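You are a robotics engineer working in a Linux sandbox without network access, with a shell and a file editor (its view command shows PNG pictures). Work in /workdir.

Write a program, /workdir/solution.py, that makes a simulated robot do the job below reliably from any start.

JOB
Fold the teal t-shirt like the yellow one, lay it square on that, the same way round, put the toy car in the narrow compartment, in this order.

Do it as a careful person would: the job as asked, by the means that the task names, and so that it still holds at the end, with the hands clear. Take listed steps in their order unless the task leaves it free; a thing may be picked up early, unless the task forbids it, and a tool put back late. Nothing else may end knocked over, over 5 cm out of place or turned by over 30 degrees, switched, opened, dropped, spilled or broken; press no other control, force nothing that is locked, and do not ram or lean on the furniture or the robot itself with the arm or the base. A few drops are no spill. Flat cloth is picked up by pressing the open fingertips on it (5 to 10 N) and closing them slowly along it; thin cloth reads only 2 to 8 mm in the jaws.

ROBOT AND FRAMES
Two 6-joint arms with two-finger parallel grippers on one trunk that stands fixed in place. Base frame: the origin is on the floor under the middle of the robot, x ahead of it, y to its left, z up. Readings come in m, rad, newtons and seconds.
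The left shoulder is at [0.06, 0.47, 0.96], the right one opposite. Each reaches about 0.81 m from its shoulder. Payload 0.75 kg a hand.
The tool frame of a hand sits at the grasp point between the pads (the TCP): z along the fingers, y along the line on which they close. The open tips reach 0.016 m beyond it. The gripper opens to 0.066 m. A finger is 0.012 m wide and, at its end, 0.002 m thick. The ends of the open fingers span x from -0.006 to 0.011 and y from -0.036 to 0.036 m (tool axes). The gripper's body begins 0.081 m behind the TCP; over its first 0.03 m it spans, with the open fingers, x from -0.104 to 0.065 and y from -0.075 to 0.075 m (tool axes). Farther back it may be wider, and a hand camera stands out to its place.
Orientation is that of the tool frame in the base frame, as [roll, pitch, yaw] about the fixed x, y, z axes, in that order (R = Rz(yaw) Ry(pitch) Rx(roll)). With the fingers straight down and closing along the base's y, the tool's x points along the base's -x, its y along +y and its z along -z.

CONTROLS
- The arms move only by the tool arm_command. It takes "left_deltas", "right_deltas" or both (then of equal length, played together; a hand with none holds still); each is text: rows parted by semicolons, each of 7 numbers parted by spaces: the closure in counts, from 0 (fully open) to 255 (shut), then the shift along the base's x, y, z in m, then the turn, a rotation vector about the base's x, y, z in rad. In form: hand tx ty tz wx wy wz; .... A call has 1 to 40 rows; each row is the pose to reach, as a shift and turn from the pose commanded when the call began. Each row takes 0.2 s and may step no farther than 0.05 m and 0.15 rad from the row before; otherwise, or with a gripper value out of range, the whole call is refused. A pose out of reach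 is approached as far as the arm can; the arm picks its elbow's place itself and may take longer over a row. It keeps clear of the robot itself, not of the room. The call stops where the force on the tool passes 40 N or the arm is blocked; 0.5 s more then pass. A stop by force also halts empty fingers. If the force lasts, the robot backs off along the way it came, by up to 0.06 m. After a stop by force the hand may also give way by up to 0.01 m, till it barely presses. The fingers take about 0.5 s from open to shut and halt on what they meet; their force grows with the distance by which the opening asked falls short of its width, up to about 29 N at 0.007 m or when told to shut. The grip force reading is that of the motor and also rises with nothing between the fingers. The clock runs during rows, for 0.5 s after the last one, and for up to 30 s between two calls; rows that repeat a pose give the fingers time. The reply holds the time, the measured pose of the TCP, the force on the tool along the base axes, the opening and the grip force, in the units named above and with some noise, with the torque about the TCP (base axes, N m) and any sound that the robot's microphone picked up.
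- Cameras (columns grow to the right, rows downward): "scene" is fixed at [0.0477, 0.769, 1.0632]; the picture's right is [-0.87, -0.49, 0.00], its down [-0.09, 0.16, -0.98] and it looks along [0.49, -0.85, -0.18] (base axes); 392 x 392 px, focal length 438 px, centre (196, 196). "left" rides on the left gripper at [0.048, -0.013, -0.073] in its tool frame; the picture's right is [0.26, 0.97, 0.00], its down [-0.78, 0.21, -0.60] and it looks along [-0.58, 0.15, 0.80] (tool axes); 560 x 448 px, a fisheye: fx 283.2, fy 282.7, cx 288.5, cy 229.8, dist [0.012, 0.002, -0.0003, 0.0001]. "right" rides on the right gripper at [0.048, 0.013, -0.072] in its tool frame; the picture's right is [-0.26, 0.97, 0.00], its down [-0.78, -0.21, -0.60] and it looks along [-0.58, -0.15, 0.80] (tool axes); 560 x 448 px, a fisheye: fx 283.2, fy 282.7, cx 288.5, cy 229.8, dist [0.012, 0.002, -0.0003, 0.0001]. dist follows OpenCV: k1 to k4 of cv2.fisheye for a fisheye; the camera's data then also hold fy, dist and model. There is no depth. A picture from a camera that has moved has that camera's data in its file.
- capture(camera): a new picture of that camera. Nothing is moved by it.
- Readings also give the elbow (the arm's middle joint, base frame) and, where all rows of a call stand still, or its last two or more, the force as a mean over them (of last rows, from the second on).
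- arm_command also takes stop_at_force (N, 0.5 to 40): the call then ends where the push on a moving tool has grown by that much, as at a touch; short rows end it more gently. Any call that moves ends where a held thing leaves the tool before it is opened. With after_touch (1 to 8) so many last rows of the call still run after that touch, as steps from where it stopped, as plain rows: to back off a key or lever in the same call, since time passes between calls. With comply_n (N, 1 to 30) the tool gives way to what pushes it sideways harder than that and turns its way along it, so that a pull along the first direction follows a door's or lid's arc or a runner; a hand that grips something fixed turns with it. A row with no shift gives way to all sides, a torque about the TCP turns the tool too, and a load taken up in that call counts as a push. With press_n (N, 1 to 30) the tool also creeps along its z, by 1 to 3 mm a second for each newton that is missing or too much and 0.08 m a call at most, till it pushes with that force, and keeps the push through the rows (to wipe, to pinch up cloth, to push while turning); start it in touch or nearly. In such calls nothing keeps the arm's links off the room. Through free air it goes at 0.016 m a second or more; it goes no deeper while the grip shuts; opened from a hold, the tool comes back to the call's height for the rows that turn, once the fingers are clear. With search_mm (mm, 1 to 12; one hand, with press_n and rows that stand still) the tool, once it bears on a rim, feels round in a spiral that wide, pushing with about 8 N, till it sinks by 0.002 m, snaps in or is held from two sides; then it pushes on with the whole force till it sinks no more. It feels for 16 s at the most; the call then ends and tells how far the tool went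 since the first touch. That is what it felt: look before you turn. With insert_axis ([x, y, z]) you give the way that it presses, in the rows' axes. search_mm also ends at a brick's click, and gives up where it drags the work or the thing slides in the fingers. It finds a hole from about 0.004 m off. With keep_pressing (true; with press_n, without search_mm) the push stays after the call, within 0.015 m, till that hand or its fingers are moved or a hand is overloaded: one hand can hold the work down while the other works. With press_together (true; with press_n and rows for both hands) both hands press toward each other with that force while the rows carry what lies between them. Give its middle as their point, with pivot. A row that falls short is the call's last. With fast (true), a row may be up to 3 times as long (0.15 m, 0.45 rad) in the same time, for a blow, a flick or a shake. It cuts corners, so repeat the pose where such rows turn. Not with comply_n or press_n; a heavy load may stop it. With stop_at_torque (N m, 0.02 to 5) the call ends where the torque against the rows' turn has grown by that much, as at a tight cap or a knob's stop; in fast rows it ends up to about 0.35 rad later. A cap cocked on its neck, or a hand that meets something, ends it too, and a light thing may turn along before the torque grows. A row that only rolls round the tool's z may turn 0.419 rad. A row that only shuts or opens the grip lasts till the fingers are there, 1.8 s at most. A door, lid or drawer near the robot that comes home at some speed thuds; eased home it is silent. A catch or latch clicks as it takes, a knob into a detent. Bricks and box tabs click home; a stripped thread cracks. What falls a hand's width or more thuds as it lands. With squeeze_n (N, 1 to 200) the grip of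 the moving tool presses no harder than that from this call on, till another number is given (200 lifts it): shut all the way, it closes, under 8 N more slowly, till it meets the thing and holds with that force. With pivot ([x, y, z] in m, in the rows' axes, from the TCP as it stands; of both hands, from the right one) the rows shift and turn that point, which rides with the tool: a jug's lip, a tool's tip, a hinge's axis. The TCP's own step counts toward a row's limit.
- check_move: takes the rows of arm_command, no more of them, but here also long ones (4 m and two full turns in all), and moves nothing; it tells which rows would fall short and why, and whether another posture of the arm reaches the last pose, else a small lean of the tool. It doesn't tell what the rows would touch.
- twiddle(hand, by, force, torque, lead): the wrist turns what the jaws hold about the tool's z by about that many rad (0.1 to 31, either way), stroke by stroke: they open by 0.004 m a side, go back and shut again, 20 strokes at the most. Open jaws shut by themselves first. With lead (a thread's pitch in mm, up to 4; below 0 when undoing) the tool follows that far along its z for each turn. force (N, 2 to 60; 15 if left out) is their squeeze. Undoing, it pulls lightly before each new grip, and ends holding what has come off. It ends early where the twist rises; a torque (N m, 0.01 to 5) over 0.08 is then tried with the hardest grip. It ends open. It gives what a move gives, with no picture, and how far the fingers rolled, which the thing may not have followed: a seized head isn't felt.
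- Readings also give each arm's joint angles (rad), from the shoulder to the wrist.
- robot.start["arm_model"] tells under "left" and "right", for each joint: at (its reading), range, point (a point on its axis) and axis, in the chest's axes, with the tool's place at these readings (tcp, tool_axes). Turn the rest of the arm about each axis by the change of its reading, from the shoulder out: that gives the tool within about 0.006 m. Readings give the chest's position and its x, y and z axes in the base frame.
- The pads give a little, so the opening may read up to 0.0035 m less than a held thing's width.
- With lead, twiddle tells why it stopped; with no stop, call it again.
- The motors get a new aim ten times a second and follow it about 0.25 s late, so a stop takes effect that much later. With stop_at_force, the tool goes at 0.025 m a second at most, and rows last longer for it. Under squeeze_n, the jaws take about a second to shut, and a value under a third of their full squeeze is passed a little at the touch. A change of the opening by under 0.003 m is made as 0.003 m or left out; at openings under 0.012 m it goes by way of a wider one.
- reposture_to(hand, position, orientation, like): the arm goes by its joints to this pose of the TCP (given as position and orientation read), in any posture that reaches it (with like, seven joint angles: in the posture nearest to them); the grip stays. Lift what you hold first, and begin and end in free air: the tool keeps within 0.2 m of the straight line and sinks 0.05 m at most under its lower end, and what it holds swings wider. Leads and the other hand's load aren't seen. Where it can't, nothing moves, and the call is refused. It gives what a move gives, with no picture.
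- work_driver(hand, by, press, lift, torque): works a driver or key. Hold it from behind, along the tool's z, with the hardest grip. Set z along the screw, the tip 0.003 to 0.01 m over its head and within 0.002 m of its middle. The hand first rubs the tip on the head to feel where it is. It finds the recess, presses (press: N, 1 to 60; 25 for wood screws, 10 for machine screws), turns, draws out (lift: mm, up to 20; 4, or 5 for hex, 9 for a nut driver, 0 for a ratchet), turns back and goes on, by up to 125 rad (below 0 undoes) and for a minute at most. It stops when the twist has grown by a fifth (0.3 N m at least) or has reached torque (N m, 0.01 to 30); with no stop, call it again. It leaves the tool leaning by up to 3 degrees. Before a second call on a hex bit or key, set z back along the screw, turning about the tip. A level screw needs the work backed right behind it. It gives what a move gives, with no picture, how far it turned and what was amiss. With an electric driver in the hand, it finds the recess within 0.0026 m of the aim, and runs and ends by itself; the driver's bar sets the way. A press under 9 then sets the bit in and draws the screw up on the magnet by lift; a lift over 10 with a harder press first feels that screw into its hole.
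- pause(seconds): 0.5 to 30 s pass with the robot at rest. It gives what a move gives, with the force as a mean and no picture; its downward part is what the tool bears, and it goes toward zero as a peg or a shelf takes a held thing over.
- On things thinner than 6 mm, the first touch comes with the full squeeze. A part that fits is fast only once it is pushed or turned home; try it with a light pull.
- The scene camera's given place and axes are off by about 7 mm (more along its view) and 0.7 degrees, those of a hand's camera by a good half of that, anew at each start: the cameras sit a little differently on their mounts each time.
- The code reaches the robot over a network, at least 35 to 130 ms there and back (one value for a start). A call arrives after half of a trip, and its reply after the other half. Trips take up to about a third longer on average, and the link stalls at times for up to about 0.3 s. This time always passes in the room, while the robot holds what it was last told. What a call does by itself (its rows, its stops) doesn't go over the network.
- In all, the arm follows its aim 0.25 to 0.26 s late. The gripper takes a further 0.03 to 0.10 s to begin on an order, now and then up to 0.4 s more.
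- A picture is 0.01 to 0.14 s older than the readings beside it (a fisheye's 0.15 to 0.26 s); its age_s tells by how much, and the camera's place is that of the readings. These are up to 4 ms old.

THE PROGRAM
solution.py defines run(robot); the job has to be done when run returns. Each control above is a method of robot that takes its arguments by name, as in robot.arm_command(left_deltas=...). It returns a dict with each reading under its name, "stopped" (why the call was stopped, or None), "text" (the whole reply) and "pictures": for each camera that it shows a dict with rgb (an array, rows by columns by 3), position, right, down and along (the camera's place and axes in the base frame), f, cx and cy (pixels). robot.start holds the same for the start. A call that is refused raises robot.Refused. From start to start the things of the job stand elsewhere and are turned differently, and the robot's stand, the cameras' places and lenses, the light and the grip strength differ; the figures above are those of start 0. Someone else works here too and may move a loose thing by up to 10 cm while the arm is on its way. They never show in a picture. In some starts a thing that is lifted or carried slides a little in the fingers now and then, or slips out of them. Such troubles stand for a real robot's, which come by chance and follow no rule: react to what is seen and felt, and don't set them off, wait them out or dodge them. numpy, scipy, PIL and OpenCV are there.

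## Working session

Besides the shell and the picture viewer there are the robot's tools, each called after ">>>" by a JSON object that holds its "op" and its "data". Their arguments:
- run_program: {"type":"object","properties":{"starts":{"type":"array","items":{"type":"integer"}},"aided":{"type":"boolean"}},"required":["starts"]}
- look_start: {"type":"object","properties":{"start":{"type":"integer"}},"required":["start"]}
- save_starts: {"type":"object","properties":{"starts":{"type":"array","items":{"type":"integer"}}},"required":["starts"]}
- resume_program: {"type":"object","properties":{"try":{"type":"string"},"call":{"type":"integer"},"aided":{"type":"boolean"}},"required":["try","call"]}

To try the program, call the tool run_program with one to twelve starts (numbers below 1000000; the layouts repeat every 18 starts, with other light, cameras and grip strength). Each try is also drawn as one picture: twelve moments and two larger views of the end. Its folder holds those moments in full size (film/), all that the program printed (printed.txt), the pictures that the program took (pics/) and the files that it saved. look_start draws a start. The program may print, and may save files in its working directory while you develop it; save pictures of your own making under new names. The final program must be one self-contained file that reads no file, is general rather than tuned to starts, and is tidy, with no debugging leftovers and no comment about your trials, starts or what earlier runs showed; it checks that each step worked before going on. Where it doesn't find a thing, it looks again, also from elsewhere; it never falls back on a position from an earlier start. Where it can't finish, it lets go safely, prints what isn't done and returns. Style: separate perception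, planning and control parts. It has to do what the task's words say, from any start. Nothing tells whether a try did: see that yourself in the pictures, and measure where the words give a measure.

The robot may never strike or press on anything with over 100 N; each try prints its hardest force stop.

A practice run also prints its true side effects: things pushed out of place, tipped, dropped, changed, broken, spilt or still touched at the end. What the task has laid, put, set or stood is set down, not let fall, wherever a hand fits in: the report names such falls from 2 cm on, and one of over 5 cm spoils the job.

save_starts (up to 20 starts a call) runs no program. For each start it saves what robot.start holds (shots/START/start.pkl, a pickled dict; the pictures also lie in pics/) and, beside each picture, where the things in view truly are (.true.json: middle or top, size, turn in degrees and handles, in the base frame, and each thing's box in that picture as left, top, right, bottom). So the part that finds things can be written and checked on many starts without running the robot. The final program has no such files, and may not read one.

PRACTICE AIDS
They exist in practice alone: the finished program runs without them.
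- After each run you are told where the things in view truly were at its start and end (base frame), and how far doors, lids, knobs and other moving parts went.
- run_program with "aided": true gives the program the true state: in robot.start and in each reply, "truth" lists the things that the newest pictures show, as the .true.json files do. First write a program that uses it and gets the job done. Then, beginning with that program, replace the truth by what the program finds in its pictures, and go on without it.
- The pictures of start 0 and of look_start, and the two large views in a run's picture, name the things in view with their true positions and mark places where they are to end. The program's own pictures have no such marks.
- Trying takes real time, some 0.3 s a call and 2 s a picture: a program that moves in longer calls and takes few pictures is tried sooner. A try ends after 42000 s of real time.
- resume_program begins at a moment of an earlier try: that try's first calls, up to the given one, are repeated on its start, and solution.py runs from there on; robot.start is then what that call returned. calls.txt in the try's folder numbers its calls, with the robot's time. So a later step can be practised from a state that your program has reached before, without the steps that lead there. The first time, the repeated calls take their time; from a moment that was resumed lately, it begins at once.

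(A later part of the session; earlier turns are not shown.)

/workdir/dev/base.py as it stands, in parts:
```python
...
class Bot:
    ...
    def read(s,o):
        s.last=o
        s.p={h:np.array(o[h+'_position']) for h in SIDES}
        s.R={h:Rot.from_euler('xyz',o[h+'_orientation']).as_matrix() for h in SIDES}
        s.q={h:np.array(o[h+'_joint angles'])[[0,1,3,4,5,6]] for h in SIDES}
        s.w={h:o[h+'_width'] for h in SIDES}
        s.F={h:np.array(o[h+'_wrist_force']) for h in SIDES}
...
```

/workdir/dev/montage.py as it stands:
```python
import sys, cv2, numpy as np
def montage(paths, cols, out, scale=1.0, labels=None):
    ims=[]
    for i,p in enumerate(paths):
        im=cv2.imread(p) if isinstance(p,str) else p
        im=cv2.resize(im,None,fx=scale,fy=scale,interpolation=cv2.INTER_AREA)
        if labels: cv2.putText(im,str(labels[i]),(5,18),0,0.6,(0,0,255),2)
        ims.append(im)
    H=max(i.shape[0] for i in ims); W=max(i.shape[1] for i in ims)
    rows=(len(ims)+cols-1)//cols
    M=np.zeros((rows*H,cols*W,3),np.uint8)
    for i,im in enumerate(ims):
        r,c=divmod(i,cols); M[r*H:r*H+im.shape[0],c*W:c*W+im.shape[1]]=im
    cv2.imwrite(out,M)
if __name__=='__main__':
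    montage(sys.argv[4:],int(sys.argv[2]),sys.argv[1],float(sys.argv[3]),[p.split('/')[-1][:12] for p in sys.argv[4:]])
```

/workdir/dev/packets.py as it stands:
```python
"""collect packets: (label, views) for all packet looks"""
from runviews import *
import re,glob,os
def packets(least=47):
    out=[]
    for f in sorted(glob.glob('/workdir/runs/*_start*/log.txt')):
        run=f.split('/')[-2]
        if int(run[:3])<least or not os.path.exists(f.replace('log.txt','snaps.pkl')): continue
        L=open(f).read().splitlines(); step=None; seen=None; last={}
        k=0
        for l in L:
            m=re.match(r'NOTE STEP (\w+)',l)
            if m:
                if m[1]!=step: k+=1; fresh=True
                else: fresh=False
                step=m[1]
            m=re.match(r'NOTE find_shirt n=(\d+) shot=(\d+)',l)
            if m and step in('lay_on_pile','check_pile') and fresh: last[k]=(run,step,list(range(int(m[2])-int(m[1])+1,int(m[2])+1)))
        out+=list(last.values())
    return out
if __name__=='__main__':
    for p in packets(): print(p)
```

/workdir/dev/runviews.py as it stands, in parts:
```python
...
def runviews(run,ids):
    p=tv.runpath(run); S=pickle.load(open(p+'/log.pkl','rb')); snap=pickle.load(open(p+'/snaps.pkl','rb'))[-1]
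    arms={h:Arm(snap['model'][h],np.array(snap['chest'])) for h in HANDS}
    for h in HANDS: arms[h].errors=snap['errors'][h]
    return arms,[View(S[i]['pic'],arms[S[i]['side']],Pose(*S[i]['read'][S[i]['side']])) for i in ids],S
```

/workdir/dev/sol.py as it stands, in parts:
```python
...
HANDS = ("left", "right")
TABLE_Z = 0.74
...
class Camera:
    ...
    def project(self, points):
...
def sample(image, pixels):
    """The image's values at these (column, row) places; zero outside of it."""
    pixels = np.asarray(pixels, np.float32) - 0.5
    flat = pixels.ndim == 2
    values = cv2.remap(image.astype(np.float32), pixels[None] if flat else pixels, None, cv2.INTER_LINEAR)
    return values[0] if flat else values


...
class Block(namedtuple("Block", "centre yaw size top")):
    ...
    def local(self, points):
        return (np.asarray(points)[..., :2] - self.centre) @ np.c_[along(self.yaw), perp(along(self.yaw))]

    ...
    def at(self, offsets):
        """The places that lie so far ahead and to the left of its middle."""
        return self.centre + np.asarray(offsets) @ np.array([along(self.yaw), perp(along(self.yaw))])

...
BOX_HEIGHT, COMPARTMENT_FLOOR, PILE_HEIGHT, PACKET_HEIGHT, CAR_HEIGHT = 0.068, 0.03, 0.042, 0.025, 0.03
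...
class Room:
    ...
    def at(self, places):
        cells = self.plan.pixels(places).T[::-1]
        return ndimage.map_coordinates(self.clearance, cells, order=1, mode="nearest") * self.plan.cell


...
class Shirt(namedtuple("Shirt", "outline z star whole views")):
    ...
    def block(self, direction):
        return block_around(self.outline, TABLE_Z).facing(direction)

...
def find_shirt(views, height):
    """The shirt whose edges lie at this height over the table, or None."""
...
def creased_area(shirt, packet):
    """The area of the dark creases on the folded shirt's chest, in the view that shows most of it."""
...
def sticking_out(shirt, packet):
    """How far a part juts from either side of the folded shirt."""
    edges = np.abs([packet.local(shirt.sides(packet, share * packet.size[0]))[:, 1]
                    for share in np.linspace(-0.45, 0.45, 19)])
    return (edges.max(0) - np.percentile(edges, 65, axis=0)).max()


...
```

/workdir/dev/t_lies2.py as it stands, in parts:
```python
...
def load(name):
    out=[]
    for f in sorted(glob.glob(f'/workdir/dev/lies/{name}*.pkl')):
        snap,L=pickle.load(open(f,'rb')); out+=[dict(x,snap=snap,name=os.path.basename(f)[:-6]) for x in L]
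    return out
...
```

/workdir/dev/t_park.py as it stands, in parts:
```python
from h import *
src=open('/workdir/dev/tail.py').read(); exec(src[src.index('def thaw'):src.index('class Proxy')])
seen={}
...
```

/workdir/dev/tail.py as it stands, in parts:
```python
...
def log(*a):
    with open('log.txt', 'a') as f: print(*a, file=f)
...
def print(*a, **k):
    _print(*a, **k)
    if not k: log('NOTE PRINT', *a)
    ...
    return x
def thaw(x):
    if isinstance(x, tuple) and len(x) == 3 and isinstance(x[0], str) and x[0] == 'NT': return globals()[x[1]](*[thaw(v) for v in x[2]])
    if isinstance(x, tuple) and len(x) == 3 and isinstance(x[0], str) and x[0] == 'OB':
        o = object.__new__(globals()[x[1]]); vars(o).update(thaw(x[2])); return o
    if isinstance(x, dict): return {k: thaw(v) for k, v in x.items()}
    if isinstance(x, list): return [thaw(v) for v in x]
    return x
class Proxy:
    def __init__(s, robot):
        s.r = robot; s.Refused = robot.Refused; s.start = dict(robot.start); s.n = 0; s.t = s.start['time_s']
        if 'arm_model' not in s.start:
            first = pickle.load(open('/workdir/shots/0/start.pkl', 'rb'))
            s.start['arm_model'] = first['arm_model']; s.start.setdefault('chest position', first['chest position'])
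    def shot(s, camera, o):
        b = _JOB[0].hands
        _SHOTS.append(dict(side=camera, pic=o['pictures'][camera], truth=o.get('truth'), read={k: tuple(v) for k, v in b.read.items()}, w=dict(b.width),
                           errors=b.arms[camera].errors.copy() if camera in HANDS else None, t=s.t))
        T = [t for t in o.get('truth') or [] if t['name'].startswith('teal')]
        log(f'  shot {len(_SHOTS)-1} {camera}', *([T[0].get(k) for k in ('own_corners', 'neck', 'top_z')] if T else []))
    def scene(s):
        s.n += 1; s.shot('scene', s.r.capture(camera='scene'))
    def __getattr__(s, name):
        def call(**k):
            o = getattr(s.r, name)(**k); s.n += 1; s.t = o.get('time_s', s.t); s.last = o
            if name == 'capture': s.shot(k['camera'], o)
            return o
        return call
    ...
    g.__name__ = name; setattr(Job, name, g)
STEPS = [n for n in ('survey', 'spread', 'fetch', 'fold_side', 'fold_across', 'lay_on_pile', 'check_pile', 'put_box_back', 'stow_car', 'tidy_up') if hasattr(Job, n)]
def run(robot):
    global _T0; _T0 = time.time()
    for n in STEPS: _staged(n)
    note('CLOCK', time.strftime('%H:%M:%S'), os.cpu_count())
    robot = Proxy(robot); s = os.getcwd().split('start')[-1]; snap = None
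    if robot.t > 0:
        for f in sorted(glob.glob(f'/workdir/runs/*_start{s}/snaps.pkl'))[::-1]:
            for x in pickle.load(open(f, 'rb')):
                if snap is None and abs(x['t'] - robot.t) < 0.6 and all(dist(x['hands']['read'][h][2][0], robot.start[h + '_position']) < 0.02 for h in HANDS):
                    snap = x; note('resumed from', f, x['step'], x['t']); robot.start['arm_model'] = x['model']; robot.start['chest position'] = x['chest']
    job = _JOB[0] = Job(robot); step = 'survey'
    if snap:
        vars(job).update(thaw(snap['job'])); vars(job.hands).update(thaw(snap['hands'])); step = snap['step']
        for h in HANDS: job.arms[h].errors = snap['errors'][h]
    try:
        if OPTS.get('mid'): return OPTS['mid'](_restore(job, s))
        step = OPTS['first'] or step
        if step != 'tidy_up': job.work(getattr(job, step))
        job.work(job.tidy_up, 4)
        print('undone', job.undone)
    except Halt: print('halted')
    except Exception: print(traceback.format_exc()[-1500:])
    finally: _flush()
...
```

>>> {"op": "run_program", "data": {"starts": [111,112,113,114,115,116,117,118,119,120,121,122]}}

```text
start 111: the program ran to its end; ended at 1055 s after 600 calls; force stops 0; side effects: none; picture: runs/061_start111/film.png
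truly, at the start (base frame, m): teal t-shirt middle [0.517, 0.339, 0.762], its own corners (two of the hem, then the upper outer ends) [[0.431, 0.33, 0.742], [0.514, 0.255, 0.741], [0.572, 0.27, 0.741], [0.414, 0.402, 0.741]], the middle of its top edge [0.578, 0.338, 0.742], 25% lying open; toy car middle [0.376, -0.192, 0.759], turned 142.0 degrees; pink gift box middle [0.611, -0.281, 0.774], turned -75.0 degrees; folded yellow t-shirt middle [0.643, -0.271, 0.774], turned -75.0 degrees; folded white t-shirt middle [0.642, -0.269, 0.754], turned -75.0 degrees
truly, at the end (base frame, m): teal t-shirt middle [0.637, -0.272, 0.801], its own corners (two of the hem, then the upper outer ends) [[0.699, -0.222, 0.792], [0.717, -0.342, 0.791], [0.654, -0.218, 0.807], [0.611, -0.284, 0.789]], the middle of its top edge [0.727, -0.215, 0.796], 27% lying open; toy car middle [0.488, -0.311, 0.789], turned 106.0 degrees; narrow compartment top [0.491, -0.313, 0.77], turned -74.0 degrees; small glue bottle middle [0.385, -0.52, 0.793], turned -90.0 degrees; pink gift box middle [0.608, -0.281, 0.774], turned -74.0 degrees; spare roller sleeve middle [0.463, -0.495, 0.77], turned 90.0 degrees; folded yellow t-shirt middle [0.641, -0.271, 0.774], turned -75.0 degrees; spare roller sleeve middle [0.463, -0.558, 0.77], turned 90.0 degrees; round paste brush middle [0.296, -0.554, 0.757], turned 0.0 degrees; small glue bottle middle [0.385, -0.592, 0.793], turned -70.0 degrees; folded white t-shirt middle [0.641, -0.268, 0.754], turned -75.0 degrees
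The shirt is folded anew: it is creased
Trouble in spread: the shirt has not come to lie open
Trouble in spread: the shirt has not come to lie open
Trouble in spread: the shirt has not come to lie open
Trouble in spread: the shirt has not come to lie open
undone []

start 112: the program ran to its end; ended at 432 s after 258 calls; force stops 0; side effects: none; picture: runs/061_start112/film.png
truly, at the start (base frame, m): teal t-shirt middle [0.495, 0.339, 0.762], its own corners (two of the hem, then the upper outer ends) [[0.414, 0.369, 0.742], [0.454, 0.265, 0.741], [0.514, 0.253, 0.741], [0.431, 0.441, 0.741]], the middle of its top edge [0.55, 0.311, 0.742], 26% lying open; toy car middle [0.389, -0.154, 0.759], turned 9.0 degrees; narrow compartment top [0.587, -0.272, 0.77], turned -77.0 degrees; pink gift box middle [0.706, -0.244, 0.774], turned -77.0 degrees
truly, at the end (base frame, m): teal t-shirt middle [0.736, -0.208, 0.803], its own corners (two of the hem, then the upper outer ends) [[0.791, -0.167, 0.794], [0.744, -0.165, 0.786], [0.739, -0.25, 0.786], [0.725, -0.213, 0.806]], the middle of its top edge [0.829, -0.177, 0.792], 28% lying open; toy car middle [0.607, -0.268, 0.789], turned 104.0 degrees; narrow compartment top [0.603, -0.268, 0.77], turned -72.0 degrees; small glue bottle middle [0.485, -0.52, 0.793], turned -90.0 degrees; round paste brush middle [0.396, -0.554, 0.757], turned 0.0 degrees; spare roller sleeve middle [0.563, -0.495, 0.77], turned 90.0 degrees; small glue bottle middle [0.485, -0.592, 0.793], turned -70.0 degrees
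Trouble in stow_car: the thing was not caught by its body
undone []

start 113: the program ran to its end; ended at 497 s after 292 calls; force stops 0; side effects: none; picture: runs/061_start113/film.png
truly, at the start (base frame, m): teal t-shirt middle [0.473, 0.407, 0.762], its own corners (two of the hem, then the upper outer ends) [[0.391, 0.378, 0.742], [0.49, 0.324, 0.741], [0.543, 0.353, 0.741], [0.358, 0.444, 0.741]], the middle of its top edge [0.533, 0.42, 0.742], 25% lying open; toy car middle [0.296, -0.196, 0.759], turned -85.0 degrees; narrow compartment top [0.411, -0.063, 0.77], turned -106.0 degrees; pink gift box middle [0.529, -0.096, 0.774], turned -106.0 degrees; folded yellow t-shirt middle [0.56, -0.104, 0.774], turned -106.0 degrees; folded white t-shirt middle [0.558, -0.105, 0.754], turned -106.0 degrees
truly, at the end (base frame, m): teal t-shirt middle [0.545, -0.112, 0.801], its own corners (two of the hem, then the upper outer ends) [[0.602, -0.104, 0.793], [0.592, -0.128, 0.792], [0.549, -0.106, 0.802], [0.539, -0.084, 0.797]], the middle of its top edge [0.645, -0.136, 0.786], 30% lying open; toy car middle [0.405, -0.071, 0.789], turned -107.0 degrees; narrow compartment top [0.407, -0.063, 0.77], turned -106.0 degrees; small glue bottle middle [0.385, -0.42, 0.793], turned -90.0 degrees; spare roller sleeve middle [0.463, -0.395, 0.77], turned 90.0 degrees; small glue bottle middle [0.385, -0.492, 0.793], turned -70.0 degrees; spare roller sleeve middle [0.463, -0.458, 0.77], turned 90.0 degrees; round paste brush middle [0.296, -0.454, 0.757], turned 0.0 degrees; spare roller sleeve middle [0.463, -0.521, 0.77], turned 90.0 degrees; pink gift box middle [0.524, -0.098, 0.774], turned -106.0 degrees; folded yellow t-shirt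 middle [0.556, -0.106, 0.774], turned -106.0 degrees; red nozzle cap middle [0.355, -0.56, 0.751], turned 90.0 degrees; red nozzle cap middle [0.4, -0.56, 0.751], turned 90.0 degrees; folded white t-shirt middle [0.554, -0.107, 0.754], turned -106.0 degrees; spare roller sleeve middle [0.463, -0.584, 0.77], turned 90.0 degrees
Trouble in stow_car: the thing was not caught by its body
undone []

start 114: the program ran to its end; ended at 389 s after 226 calls; force stops 0; side effects: none; picture: runs/061_start114/film.png
truly, at the start (base frame, m): teal t-shirt middle [0.428, 0.164, 0.762], its own corners (two of the hem, then the upper outer ends) [[0.342, 0.157, 0.742], [0.422, 0.08, 0.741], [0.481, 0.094, 0.741], [0.327, 0.23, 0.741]], the middle of its top edge [0.489, 0.161, 0.742], 25% lying open; toy car middle [0.308, -0.358, 0.759], turned -95.0 degrees; narrow compartment top [0.441, -0.321, 0.77], turned -107.0 degrees; pink gift box middle [0.558, -0.356, 0.774], turned -107.0 degrees; folded yellow t-shirt middle [0.59, -0.364, 0.774], turned -107.0 degrees
truly, at the end (base frame, m): teal t-shirt middle [0.6, -0.349, 0.802], its own corners (two of the hem, then the upper outer ends) [[0.672, -0.347, 0.798], [0.637, -0.371, 0.791], [0.611, -0.353, 0.79], [0.581, -0.308, 0.805]], the middle of its top edge [0.699, -0.357, 0.785], 27% lying open; toy car middle [0.445, -0.322, 0.789], turned -107.0 degrees; narrow compartment top [0.446, -0.32, 0.77], turned -105.0 degrees; pink gift box middle [0.564, -0.352, 0.774], turned -105.0 degrees; folded yellow t-shirt middle [0.595, -0.36, 0.774], turned -105.0 degrees; folded white t-shirt middle [0.593, -0.361, 0.754], turned -105.0 degrees; small glue bottle middle [0.385, -0.62, 0.793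], turned -90.0 degrees; spare roller sleeve middle [0.463, -0.595, 0.77], turned 90.0 degrees
undone []

start 115: the program ran to its end; ended at 409 s after 238 calls; force stops 0; side effects: none; picture: runs/061_start115/film.png
truly, at the start (base frame, m): teal t-shirt middle [0.474, 0.234, 0.762], its own corners (two of the hem, then the upper outer ends) [[0.391, 0.258, 0.742], [0.439, 0.157, 0.741], [0.499, 0.149, 0.741], [0.403, 0.331, 0.741]], the middle of its top edge [0.531, 0.21, 0.742], 26% lying open; toy car middle [0.397, -0.285, 0.759], turned 3.0 degrees; narrow compartment top [0.535, -0.376, 0.77], turned -96.0 degrees
truly, at the end (base frame, m): teal t-shirt middle [0.687, -0.375, 0.802], its own corners (two of the hem, then the upper outer ends) [[0.737, -0.344, 0.796], [0.725, -0.381, 0.794], [0.711, -0.324, 0.815], [0.707, -0.436, 0.801]], the middle of its top edge [0.789, -0.373, 0.787], 25% lying open; toy car middle [0.53, -0.371, 0.789], turned 84.0 degrees; narrow compartment top [0.532, -0.373, 0.77], turned -96.0 degrees; pink gift box middle [0.653, -0.385, 0.774], turned -96.0 degrees; small glue bottle middle [0.435, -0.57, 0.793], turned -90.0 degrees; spare roller sleeve middle [0.513, -0.545, 0.77], turned 90.0 degrees; round paste brush middle [0.346, -0.604, 0.757], turned 0.0 degrees
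undone []

start 116: the program ran to its end; ended at 468 s after 281 calls; force stops 0; side effects: none; picture: runs/061_start116/film.png
truly, at the start (base frame, m): teal t-shirt middle [0.58, 0.32, 0.762], its own corners (two of the hem, then the upper outer ends) [[0.494, 0.315, 0.742], [0.573, 0.236, 0.741], [0.632, 0.248, 0.741], [0.481, 0.388, 0.741]], the middle of its top edge [0.641, 0.316, 0.742], 25% lying open; toy car middle [0.412, -0.225, 0.759], turned -106.0 degrees; narrow compartment top [0.551, -0.203, 0.77], turned -106.0 degrees
truly, at the end (base frame, m): teal t-shirt middle [0.689, -0.243, 0.803], its own corners (two of the hem, then the upper outer ends) [[0.742, -0.223, 0.8], [0.737, -0.263, 0.791], [0.7, -0.232, 0.813], [0.669, -0.219, 0.804]], the middle of its top edge [0.774, -0.259, 0.786], 27% lying open; toy car middle [0.546, -0.203, 0.789], turned -107.0 degrees; narrow compartment top [0.546, -0.205, 0.77], turned -106.0 degrees; small glue bottle middle [0.485, -0.52, 0.793], turned -90.0 degrees; round paste brush middle [0.396, -0.554, 0.757], turned 0.0 degrees; pink gift box middle [0.663, -0.239, 0.774], turned -106.0 degrees; spare roller sleeve middle [0.563, -0.495, 0.77], turned 90.0 degrees; small glue bottle middle [0.485, -0.592, 0.793], turned -70.0 degrees
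undone []

start 117: the program ran to its end; ended at 404 s after 235 calls; force stops 0; side effects: none; picture: runs/061_start117/film.png
truly, at the start (base frame, m): teal t-shirt middle [0.551, 0.259, 0.762], its own corners (two of the hem, then the upper outer ends) [[0.465, 0.259, 0.742], [0.539, 0.175, 0.741], [0.599, 0.184, 0.741], [0.456, 0.332, 0.741]], the middle of its top edge [0.612, 0.251, 0.742], 25% lying open; toy car middle [0.353, -0.347, 0.759], turned -115.0 degrees; narrow compartment top [0.503, -0.328, 0.77], turned -66.0 degrees; pink gift box middle [0.614, -0.278, 0.774], turned -66.0 degrees; folded yellow t-shirt middle [0.643, -0.263, 0.774], turned -66.0 degrees; folded white t-shirt middle [0.642, -0.263, 0.754], turned -66.0 degrees
truly, at the end (base frame, m): teal t-shirt middle [0.636, -0.268, 0.801], its own corners (two of the hem, then the upper outer ends) [[0.675, -0.212, 0.793], [0.686, -0.259, 0.79], [0.633, -0.26, 0.79], [0.608, -0.25, 0.801]], the middle of its top edge [0.719, -0.206, 0.786], 30% lying open; toy car middle [0.502, -0.322, 0.789], turned -65.0 degrees; narrow compartment top [0.504, -0.326, 0.77], turned -65.0 degrees; pink gift box middle [0.615, -0.275, 0.774], turned -65.0 degrees; small glue bottle middle [0.435, -0.57, 0.793], turned -90.0 degrees; folded yellow t-shirt middle [0.643, -0.261, 0.774], turned -65.0 degrees; spare roller sleeve middle [0.513, -0.545, 0.77], turned 90.0 degrees; folded white t-shirt middle [0.642, -0.261, 0.754], turned -65.0 degrees
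undone []

start 118: the program ran to its end; ended at 460 s after 259 calls; force stops 0; side effects: none; picture: runs/061_start118/film.png
truly, at the start (base frame, m): teal t-shirt middle [0.591, 0.444, 0.762], its own corners (two of the hem, then the upper outer ends) [[0.507, 0.466, 0.742], [0.558, 0.366, 0.741], [0.618, 0.36, 0.741], [0.517, 0.539, 0.741]], the middle of its top edge [0.648, 0.422, 0.742], 25% lying open; toy car middle [0.399, -0.311, 0.759], turned 84.0 degrees; narrow compartment top [0.515, -0.22, 0.77], turned -82.0 degrees; pink gift box middle [0.635, -0.203, 0.774], turned -82.0 degrees; folded yellow t-shirt middle [0.668, -0.198, 0.774], turned -82.0 degrees; folded white t-shirt middle [0.668, -0.196, 0.754], turned -82.0 degrees; small glue bottle middle [0.485, -0.42, 0.793], turned -90.0 degrees; round paste brush middle [0.396, -0.454, 0.757], turned 0.0 degrees; spare roller sleeve middle [0.563, -0.395, 0.77], turned 90.0 degrees
truly, at the end (base frame, m): teal t-shirt middle [0.659, -0.208, 0.801], its own corners (two of the hem, then the upper outer ends) [[0.715, -0.165, 0.792], [0.716, -0.211, 0.79], [0.674, -0.191, 0.803], [0.63, -0.151, 0.796]], the middle of its top edge [0.763, -0.193, 0.786], 29% lying open; toy car middle [0.51, -0.22, 0.789], turned 99.0 degrees; narrow compartment top [0.512, -0.221, 0.77], turned -81.0 degrees; small glue bottle middle [0.485, -0.42, 0.793], turned -90.0 degrees; round paste brush middle [0.396, -0.454, 0.757], turned 0.0 degrees; small glue bottle middle [0.485, -0.492, 0.793], turned -70.0 degrees; spare roller sleeve middle [0.563, -0.395, 0.77], turned 90.0 degrees; pink gift box middle [0.632, -0.202, 0.774], turned -81.0 degrees; spare roller sleeve middle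 [0.563, -0.458, 0.77], turned 90.0 degrees; red nozzle cap middle [0.455, -0.56, 0.751], turned 90.0 degrees; spare roller sleeve middle [0.563, -0.521, 0.77], turned 90.0 degrees; folded yellow t-shirt middle [0.666, -0.196, 0.774], turned -81.0 degrees; red nozzle cap middle [0.5, -0.56, 0.751], turned 90.0 degrees
undone []

start 119: the program ran to its end; ended at 418 s after 231 calls; force stops 0; side effects: none; picture: runs/061_start119/film.png
truly, at the start (base frame, m): teal t-shirt middle [0.569, 0.298, 0.762], its own corners (two of the hem, then the upper outer ends) [[0.482, 0.307, 0.742], [0.547, 0.216, 0.741], [0.608, 0.219, 0.741], [0.482, 0.381, 0.741]], the middle of its top edge [0.628, 0.284, 0.742], 25% lying open; toy car middle [0.444, -0.375, 0.759], turned -73.0 degrees; narrow compartment top [0.612, -0.264, 0.77], turned -116.0 degrees
truly, at the end (base frame, m): teal t-shirt middle [0.739, -0.326, 0.804], its own corners (two of the hem, then the upper outer ends) [[0.81, -0.297, 0.787], [0.788, -0.365, 0.796], [0.765, -0.298, 0.806], [0.72, -0.306, 0.804]], the middle of its top edge [0.82, -0.329, 0.787], 26% lying open; toy car middle [0.601, -0.26, 0.789], turned -115.0 degrees; narrow compartment top [0.604, -0.262, 0.77], turned -115.0 degrees; small glue bottle middle [0.535, -0.57, 0.793], turned -90.0 degrees; pink gift box middle [0.715, -0.313, 0.774], turned -115.0 degrees
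undone []

start 120: the program ran to its end; ended at 452 s after 267 calls; force stops 0; side effects: none; picture: runs/061_start120/film.png
truly, at the start (base frame, m): teal t-shirt middle [0.448, 0.273, 0.762], its own corners (two of the hem, then the upper outer ends) [[0.372, 0.313, 0.742], [0.399, 0.204, 0.741], [0.456, 0.185, 0.741], [0.397, 0.382, 0.741]], the middle of its top edge [0.499, 0.238, 0.742], 25% lying open; toy car middle [0.289, -0.329, 0.759], turned -179.0 degrees; narrow compartment top [0.508, -0.204, 0.77], turned -87.0 degrees; pink gift box middle [0.63, -0.197, 0.774], turned -87.0 degrees
truly, at the end (base frame, m): teal t-shirt middle [0.647, -0.208, 0.804], its own corners (two of the hem, then the upper outer ends) [[0.673, -0.243, 0.786], [0.705, -0.21, 0.786], [0.671, -0.191, 0.786], [0.619, -0.149, 0.786]], the middle of its top edge [0.755, -0.193, 0.786], 29% lying open; toy car middle [0.504, -0.203, 0.789], turned -87.0 degrees; narrow compartment top [0.507, -0.205, 0.77], turned -87.0 degrees; small glue bottle middle [0.385, -0.52, 0.793], turned -90.0 degrees; spare roller sleeve middle [0.463, -0.495, 0.77], turned 90.0 degrees; pink gift box middle [0.628, -0.199, 0.774], turned -87.0 degrees; spare roller sleeve middle [0.463, -0.558, 0.77], turned 90.0 degrees; round paste brush middle [0.296, -0.554, 0.757], turned 0.0 degrees; small glue bottle middle [0.385, -0.592, 0.793], turned -70.0 degrees; folded yellow t-shirt middle [0.663, -0.196, 0.774], turned -87.0 degrees
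undone []

start 121: the program ran to its end; ended at 472 s after 290 calls; force stops 0; side effects: none; picture: runs/061_start121/film.png
truly, at the start (base frame, m): teal t-shirt middle [0.523, 0.363, 0.762], its own corners (two of the hem, then the upper outer ends) [[0.437, 0.374, 0.742], [0.5, 0.281, 0.741], [0.56, 0.283, 0.741], [0.437, 0.448, 0.741]], the middle of its top edge [0.582, 0.347, 0.742], 26% lying open; toy car middle [0.447, -0.27, 0.759], turned 84.0 degrees; narrow compartment top [0.599, -0.178, 0.77], turned -117.0 degrees; pink gift box middle [0.708, -0.233, 0.774], turned -117.0 degrees
truly, at the end (base frame, m): teal t-shirt middle [0.744, -0.237, 0.802], its own corners (two of the hem, then the upper outer ends) [[0.817, -0.263, 0.802], [0.798, -0.26, 0.8], [0.747, -0.232, 0.801], [0.726, -0.233, 0.79]], the middle of its top edge [0.839, -0.259, 0.788], 27% lying open; toy car middle [0.61, -0.182, 0.789], turned 65.0 degrees; narrow compartment top [0.604, -0.18, 0.77], turned -117.0 degrees; small glue bottle middle [0.485, -0.52, 0.793], turned -90.0 degrees; round paste brush middle [0.396, -0.554, 0.757], turned 0.0 degrees; spare roller sleeve middle [0.563, -0.495, 0.77], turned 90.0 degrees; small glue bottle middle [0.485, -0.592, 0.793], turned -70.0 degrees
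Trouble in stow_car: the thing was not caught by its body
undone []

start 122: the program ran to its end; ended at 401 s after 230 calls; force stops 0; side effects: none; picture: runs/061_start122/film.png
truly, at the start (base frame, m): teal t-shirt middle [0.465, 0.269, 0.762], its own corners (two of the hem, then the upper outer ends) [[0.381, 0.292, 0.742], [0.432, 0.192, 0.741], [0.492, 0.185, 0.741], [0.391, 0.365, 0.741]], the middle of its top edge [0.522, 0.246, 0.742], 25% lying open; toy car middle [0.348, -0.358, 0.759], turned -56.0 degrees; narrow compartment top [0.505, -0.282, 0.77], turned -99.0 degrees; pink gift box middle [0.625, -0.302, 0.774], turned -99.0 degrees; folded yellow t-shirt middle [0.657, -0.306, 0.774], turned -99.0 degrees; folded white t-shirt middle [0.656, -0.307, 0.754], turned -99.0 degrees; spare roller sleeve middle [0.463, -0.495, 0.77], turned 90.0 degrees; small glue bottle middle [0.385, -0.52, 0.793], turned -90.0 degrees
truly, at the end (base frame, m): teal t-shirt middle [0.662, -0.298, 0.8], its own corners (two of the hem, then the upper outer ends) [[0.737, -0.284, 0.802], [0.734, -0.32, 0.795], [0.693, -0.275, 0.807], [0.65, -0.28, 0.801]], the middle of its top edge [0.753, -0.308, 0.788], 27% lying open; toy car middle [0.506, -0.276, 0.789], turned -98.0 degrees; narrow compartment top [0.503, -0.28, 0.77], turned -98.0 degrees; small glue bottle middle [0.385, -0.52, 0.793], turned -90.0 degrees; spare roller sleeve middle [0.463, -0.495, 0.77], turned 90.0 degrees; pink gift box middle [0.624, -0.297, 0.774], turned -98.0 degrees; spare roller sleeve middle [0.463, -0.558, 0.77], turned 90.0 degrees; round paste brush middle [0.296, -0.554, 0.757], turned 0.0 degrees; small glue bottle middle [0.385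, -0.592, 0.793], turned -70.0 degrees; folded yellow t-shirt middle [0.657, -0.301, 0.774], turned -98.0 degrees; folded white t-shirt middle [0.656, -0.302, 0.754], turned -98.0 degrees
undone []
```

```bash
cd /workdir/dev; ls ../runs/061_start111 ../runs/061_start111/film; cat t_pack.py | head -40; cat g.sh
```

```text
../runs/061_start111:
calls.txt
film
film.png
log.pkl
log.txt
pics
printed.txt
snaps.pkl
solution.py

../runs/061_start111/film:
00_0s.png
01_53s.png
02_78s.png
03_129s.png
04_184s.png
05_262s.png
06_327s.png
07_458s.png
08_636s.png
09_837s.png
10_934s.png
11_1055s.png
from packets import *
import os
first=int(sys.argv[1]); cols=int(sys.argv[2]) if len(sys.argv)>2 else 6
cache='/workdir/dev/packs.pkl'; C=pickle.load(open(cache,'rb')) if os.path.exists(cache) else {}
for run,step,ids in packets(first):
    key=(run,step,ids[0])
    if key in C: continue
    arms,V,S=runviews(run,ids)
    h=0.018 if step=='lay_on_pile' else PILE_HEIGHT+PACKET_HEIGHT
    sh=find_shirt(V,h); b=sh.block(0.0)
    plan=Plan(TABLE_Z+h+0.005,b.centre-0.13,b.centre+0.13,0.001)
    ims=[]
    for v in V:
        px=v.project(plan.points); ims.append((np.dstack([sample(v.rgb[...,k],px) for k in range(3)]).astype(np.uint8), sample(~v.hidden,px)>0.99))
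    C[key]=dict(ims=ims,low=plan.low,outline=sh.outline,star=sh.star,truth=[t for t in S[ids[-1]]['truth'] or [] if t['name'].startswith('teal')])
pickle.dump(C,open(cache,'wb'))
ims=[];lab=[]
for k,c in C.items():
    if int(k[0][:3])<first: continue
    im,m=max(c['ims'],key=lambda x:x[1][30:230,30:230].sum())
    ims.append(np.ascontiguousarray(im.transpose(1,0,2)[::-1,::-1,::-1])); lab.append(k[0].replace('start','')+k[1][:1])
montage(ims,cols,'/workdir/dev/t.png',1,lab)
#!/bin/bash
for r in /workdir/runs/$1*; do echo == $(basename $r); grep -E "PINCH|stopped|SHORT|NOTE" $r/log.txt | sed 's/np.float64//g; s/array//g; s/\([0-9]\.[0-9][0-9][0-9][0-9]\)[0-9]*/\1/g' | cut -c1-${2:-200}; done
```

View /workdir/runs/061_start112/film.png

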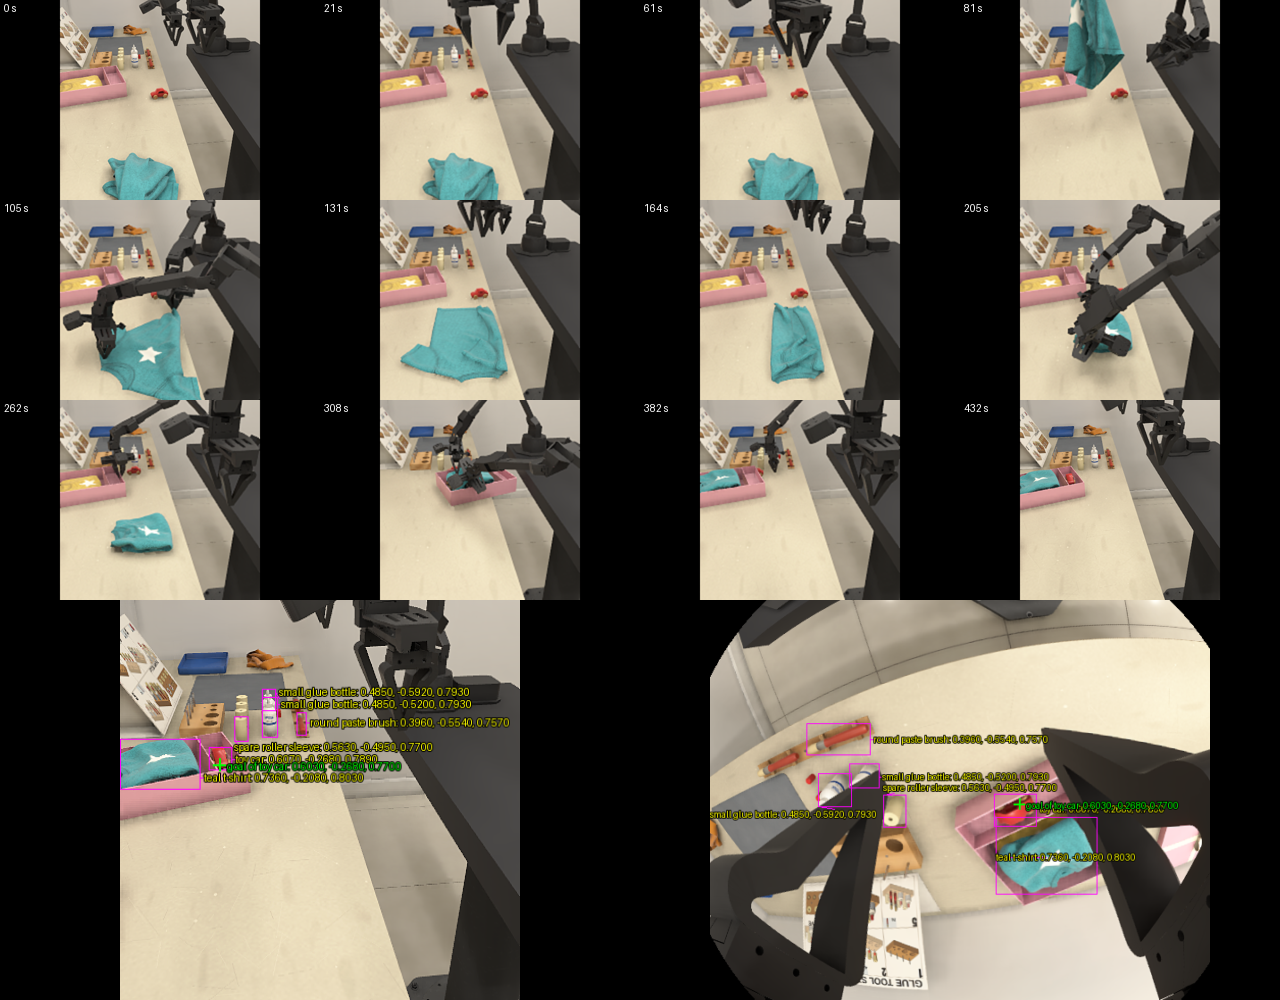

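```bash
cd /workdir/dev; cat runviews.py packets.py; cat > t_end.py <<'EOF'
from h import *
from runviews import runviews
src=open('/workdir/dev/tail.py').read(); exec(src[src.index('def thaw'):src.index('class Proxy')])
ims=[];lab=[]
for d in sorted(glob.glob('/workdir/runs/'+sys.argv[1]+'*')):
    run=os.path.basename(d); L=open(d+'/log.txt').read().splitlines()
    k=[i for i,l in enumerate(L) if 'STEP stow_car' in l]
    if not k: print(run,'no stow'); continue
    ids=[int(l.split()[1]) for l in L[k[-1]:] if l.startswith('  shot')]
    arms,V,S=runviews(run,ids); J=thaw(pickle.load(open(d+'/snaps.pkl','rb'))[-1]['job']); pile=J['pile']; box=J['box']
    h=PILE_HEIGHT+PACKET_HEIGHT; sh=find_shirt(V[:2],h); b=sh.block(pile.yaw); loc=pile.local(sh.outline)
    print(run,'size',b.size.round(3),'turn',round(np.degrees(b.yaw-pile.yaw)),'edges mm (fold,right | collar,left)',((np.abs([loc.min(0),loc.max(0)])-[0.0995,0.09])*1000).round().astype(int).tolist(),'star',pile.local(sh.star).round(3),'out',round(sticking_out(sh,b),3),'crease',round(creased_area(sh,b)*1e6))
    g=np.stack(np.meshgrid(np.arange(0.14,-0.2,-0.001),np.arange(0.13,-0.13,-0.001),indexing='ij'),-1); P=np.dstack([pile.at(g),np.full(g.shape[:2],TABLE_Z+h)])
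    v=max(V,key=lambda v:(sample(~v.hidden,v.project(P))>0.99)[30:260].sum()); px=v.project(P)
    im=np.dstack([sample(v.rgb[...,c],px) for c in (2,1,0)]).astype(np.uint8).copy()
    cv2.rectangle(im,(40,40),(220,240),(0,0,255),1); ims.append(im); lab.append(run[9:])
montage(ims,6,'/workdir/dev/t.png',1,lab)
EOF
python3 t_end.py 061_
```

```text
"""views of a run's shots, calibrated as they were in the run"""
from t_col import *
import tv
def runviews(run,ids):
    p=tv.runpath(run); S=pickle.load(open(p+'/log.pkl','rb')); snap=pickle.load(open(p+'/snaps.pkl','rb'))[-1]
    arms={h:Arm(snap['model'][h],np.array(snap['chest'])) for h in HANDS}
    for h in HANDS: arms[h].errors=snap['errors'][h]
    return arms,[View(S[i]['pic'],arms[S[i]['side']],Pose(*S[i]['read'][S[i]['side']])) for i in ids],S
"""collect packets: (label, views) for all packet looks"""
from runviews import *
import re,glob,os
def packets(least=47):
    out=[]
    for f in sorted(glob.glob('/workdir/runs/*_start*/log.txt')):
        run=f.split('/')[-2]
        if int(run[:3])<least or not os.path.exists(f.replace('log.txt','snaps.pkl')): continue
        L=open(f).read().splitlines(); step=None; seen=None; last={}
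        k=0
        for l in L:
            m=re.match(r'NOTE STEP (\w+)',l)
            if m:
                if m[1]!=step: k+=1; fresh=True
                else: fresh=False
                step=m[1]
            m=re.match(r'NOTE find_shirt n=(\d+) shot=(\d+)',l)
            if m and step in('lay_on_pile','check_pile') and fresh: last[k]=(run,step,list(range(int(m[2])-int(m[1])+1,int(m[2])+1)))
        out+=list(last.values())
    return out
if __name__=='__main__':
    for p in packets(): print(p)
061_start111 size [0.187 0.178] turn -4 edges mm (fold,right | collar,left) [[-13, 6], [1, -6]] star [-0.007 -0.003] out 0.003 crease 0
061_start112 size [0.194 0.187] turn 5 edges mm (fold,right | collar,left) [[-6, -2], [-1, 15]] star [-0.008  0.018] out 0.003 crease 64
061_start113 size [0.197 0.19 ] turn -3 edges mm (fold,right | collar,left) [[-2, 13], [3, -1]] star [-0.01  -0.011] out 0.007 crease 39
061_start114 size [0.191 0.186] turn -1 edges mm (fold,right | collar,left) [[-15, -8], [7, 14]] star [-0.007  0.015] out 0.004 crease 22
061_start115 size [0.185 0.16 ] turn 5 edges mm (fold,right | collar,left) [[-17, -18], [-1, 5]] star [-0.004  0.023] out 0.001 crease 3
061_start116 size [0.182 0.187] turn 4 edges mm (fold,right | collar,left) [[-12, 0], [-3, 9]] star [-0.005 -0.003] out 0.002 crease 0
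061_start117 size [0.193 0.195] turn 6 edges mm (fold,right | collar,left) [[-2, 19], [0, 4]] star [-0.008 -0.009] out 0.003 crease 0
061_start118 size [0.187 0.187] turn 2 edges mm (fold,right | collar,left) [[-8, 19], [-6, -10]] star [-0.013 -0.022] out 0.001 crease 0
061_start119 size [0.19  0.175] turn 13 edges mm (fold,right | collar,left) [[-6, 12], [-8, 5]] star [-0.002 -0.001] out 0.003 crease 0
061_start120 size [0.185 0.184] turn -1 edges mm (fold,right | collar,left) [[-4, 10], [-9, -5]] star [-0.013 -0.012] out 0.002 crease 0
061_start121 size [0.178 0.184] turn -3 edges mm (fold,right | collar,left) [[-13, -13], [-5, 17]] star [-0.015  0.029] out 0.003 crease 0
061_start122 size [0.176 0.187] turn -1 edges mm (fold,right | collar,left) [[-22, -2], [0, 8]] star [-0.011 -0.   ] out 0.005 crease 0
```

View /workdir/dev/t.png

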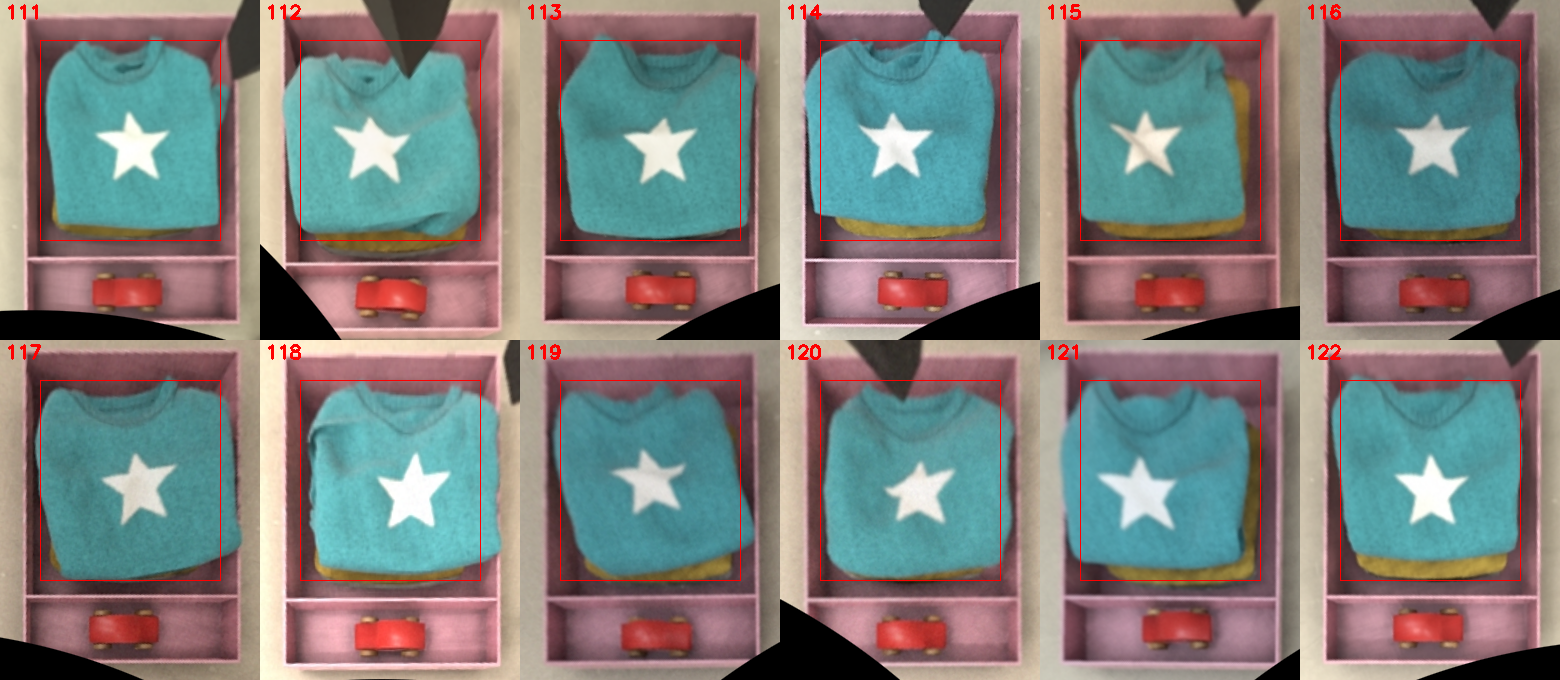

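```bash
cd /workdir/dev; cat > t_ba.py <<'EOF'
"""packet before (table) and after (pile), in the packet's / pile's frame"""
from h import *
from runviews import runviews
src=open('/workdir/dev/tail.py').read(); exec(src[src.index('def thaw'):src.index('class Proxy')])
ims=[];lab=[]; rows=[]
def rect(V,fr,h):
    g=np.stack(np.meshgrid(np.arange(0.13,-0.13,-0.001),np.arange(0.13,-0.13,-0.001),indexing='ij'),-1); P=np.dstack([fr.at(g),np.full(g.shape[:2],TABLE_Z+h)])
    v=max(V,key=lambda v:(sample(~v.hidden,v.project(P))>0.99)[30:230,30:230].sum()); px=v.project(P)
    im=np.dstack([sample(v.rgb[...,c],px) for c in (2,1,0)]).astype(np.uint8).copy()
    cv2.rectangle(im,(40,30),(220,230),(0,0,255),1); return im
for d in sum((sorted(glob.glob('/workdir/runs/'+p+'*')) for p in sys.argv[1].split(',')),[]):
    run=os.path.basename(d); L=open(d+'/log.txt').read().splitlines()
    st=[(i,l.split()[2]) for i,l in enumerate(L) if l.startswith('NOTE STEP')]+[(len(L),'end')]
    ks=[k for k,(i,n) in enumerate(st) if n=='check_pile' and st[k+1][1] in('stow_car','put_box_back')]
    if not ks: continue
    k=ks[-1]; snaps=pickle.load(open(d+'/snaps.pkl','rb'))
    def ids(k):
        m=[re.match(r'NOTE find_shirt n=(\d+) shot=(\d+)',l) for l in L[st[k][0]:st[k+1][0]]]; m=[x for x in m if x][-1]
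        return list(range(int(m[2])-int(m[1])+1,int(m[2])+1))
    sc=[l for l in L[st[k-1][0]:st[k][0]] if 'NOTE SCOOP' in l]
    if not sc: continue
    sc=eval(sc[-1][11:])
    a,b=ids(k-1),ids(k); arms,V,S=runviews(run,a+b); VA,VB=V[:len(a)],V[len(a):]
    s0=find_shirt(VA,0.018); p0=s0.block(0.0); pile0=thaw(snaps[k]['job']['pile']); pile=thaw(snaps[k+1]['job']['pile'])
    s1=find_shirt(VB,0.06); p1=s1.block(pile.yaw); loc=pile.local(s1.outline)
    out=f"{run[:3]}_{run[9:]:>3} size {(p0.size*1000).round()} star {(p0.local(s0.star)*1000).round()} w {sc['left'][0]*1000:.1f} {sc['right'][0]*1000:.1f} | size {(p1.size*1000).round()} turn {np.degrees(p1.yaw-pile.yaw):3.0f} mid {((loc.min(0)+loc.max(0))*500).round()} star {(pile.local(s1.star)*1000).round()} pile moved {(pile0.local(pile.centre)*1000).round()}"
    T=lambda i,n:([t for t in S[i]['truth'] or [] if t['name'].startswith(n)]+[None])[0]
    if T(a[-1],'teal') and T(b[-1],'teal'):
        t0,t1=T(a[-1],'teal'),T(b[-1],'teal'); y=T(b[-1],'folded yellow')
        out+=f" | true mid {(p0.local(t0['centre'])*1000).round()}>{(pile.local(t1['centre'])*1000).round()} neck {(p0.local(t0['neck'])*1000).round()}>{(pile.local(t1['neck'])*1000).round()}"+(f" y {(pile.local(y['centre'])*1000).round()}" if y else '')
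    print(out.replace('. ',' ').replace('.]',']'))
    A=rect(VA,p0,0.02)
    for h in HANDS: q=p0.local(sc[h][1]); cv2.circle(A,(int(130-q[1]*1000),int(130-q[0]*1000)),3,(0,0,255),-1)
    ims+=[A,rect(VB,pile,0.064)]; lab+=[run[9:],'']
montage(ims[:24],6,'/workdir/dev/t.png',1,lab[:24])
EOF
python3 t_ba.py 061_,055_,054_
```

```text
061_111 size [195 190] star [-16   8] w 6.8 6.8 | size [190 183] turn  -3 mid [10 -7] star [-7 -4] pile moved [0 2]
061_112 size [199 186] star [-23   9] w 8.0 4.9 | size [193 187] turn   6 mid [11 11] star [-10  18] pile moved [2 3]
061_113 size [200 196] star [-15  -8] w 6.8 8.6 | size [199 193] turn  -3 mid [  5 -10] star [-11 -14] pile moved [1 5]
061_114 size [194 183] star [-14  -1] w 7.5 4.6 | size [194 188] turn  -0 mid [15  8] star [-4 12] pile moved [-0  1]
061_115 size [196 160] star [-21  10] w 8.3 7.3 | size [186 167] turn   2 mid [13  9] star [-6 21] pile moved [1 2]
061_116 size [198 188] star [-16  -8] w 6.2 6.2 | size [188 189] turn   4 mid [ 9 -1] star [-7 -8] pile moved [1 3]
061_117 size [204 196] star [-16  -8] w 7.3 7.5 | size [197 196] turn   5 mid [ 5 -6] star [-8 -8] pile moved [0 5]
061_118 size [206 184] star [-24 -15] w 6.4 8.4 | size [193 193] turn  -1 mid [  9 -15] star [-13 -24] pile moved [-0  2]
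061_119 size [190 174] star [-17   0] w 6.8 7.9 | size [194 178] turn  12 mid [ 5 -5] star [-3 -6] pile moved [-0  0]
061_120 size [199 189] star [-21  -2] w 6.6 8.2 | size [199 190] turn  -1 mid [  2 -10] star [-15 -13] pile moved [1 4]
061_121 size [194 189] star [-29   5] w 7.8 4.5 | size [187 187] turn  -2 mid [12  9] star [-17  23] pile moved [1 3]
061_122 size [186 178] star [-27  -5] w 6.7 6.3 | size [180 188] turn  -0 mid [14  2] star [-12  -2] pile moved [0 1]
055_ 56 size [193 173] star [-24   1] w 9.2 5.6 | size [189 176] turn   6 mid [13  9] star [-13   9] pile moved [1 4] | true mid [-6 -0]>[ 5 10] neck [93  4]>[104  26] y [7 1]
055_ 60 size [201 196] star [-23  -6] w 6.2 6.9 | size [196 189] turn  -4 mid [6 0] star [-17  -5] pile moved [1 3] | true mid [-12   1]>[-5 -3] neck [95  6]>[101  -7] y [ 6 -4]
055_ 61 size [196 172] star [-13  -1] w 5.7 7.6 | size [189 188] turn   5 mid [12 -5] star [ 1 -4] pile moved [-0  2] | true mid [-6  6]>[6 2] neck [89 36]>[95 32] y [7 0]
055_ 63 size [190 170] star [-31   0] w 7.7 7.7 | size [190 176] turn   6 mid [8 5] star [-20   5] pile moved [0 1] | true mid [-10   1]>[ 2 11] neck [85 -4]>[92 14] y [9 5]
055_ 64 size [194 187] star [-15  -1] w 9.6 6.9 | size [191 194] turn   5 mid [10  1] star [-6  2] pile moved [-0  1] | true mid [-8  3]>[1 9] neck [86 24]>[95 32] y [6 3]
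055_ 65 size [189 175] star [-23   6] w 10.0 7.6 | size [183 182] turn   4 mid [13 10] star [-13  13] pile moved [0 2] | true mid [-3 -2]>[ 4 14] neck [ 88 -10]>[100  27] y [3 0]
055_ 67 size [193 191] star [-22 -10] w 7.1 6.3 | size [191 190] turn   4 mid [8 5] star [-14  -2] pile moved [-0 10] | true mid [-5 -4]>[1 3] neck [97  9]>[100  19] y [ 7 -2]
055_ 68 size [193 190] star [-23   5] w 7.3 7.3 | size [184 180] turn  -2 mid [12 -2] star [-10   3] pile moved [2 5] | true mid [-4  5]>[8 4] neck [98 15]>[96 12] y [10  4]
055_ 69 size [193 183] star [-28  -2] w 7.8 4.8 | size [194 181] turn   7 mid [11  1] star [-16  -3] pile moved [1 2] | true mid [-11   1]>[-1  4] neck [78  6]>[98  6] y [4 1]
055_ 70 size [194 190] star [-15  -9] w 4.6 6.3 | size [198 196] turn   4 mid [ 9 -1] star [-10  -7] pile moved [0 0] | true mid [-7 -2]>[-2 -4] neck [93  8]>[104   4] y [ 5 -3]
055_ 71 size [205 164] star [-21  -3] w 7.5 8.6 | size [196 174] turn   8 mid [ 3 -6] star [-14  -6] pile moved [-0  1] | true mid [-16   1]>[-6  4] neck [77  5]>[98 35] y [9 3]
```

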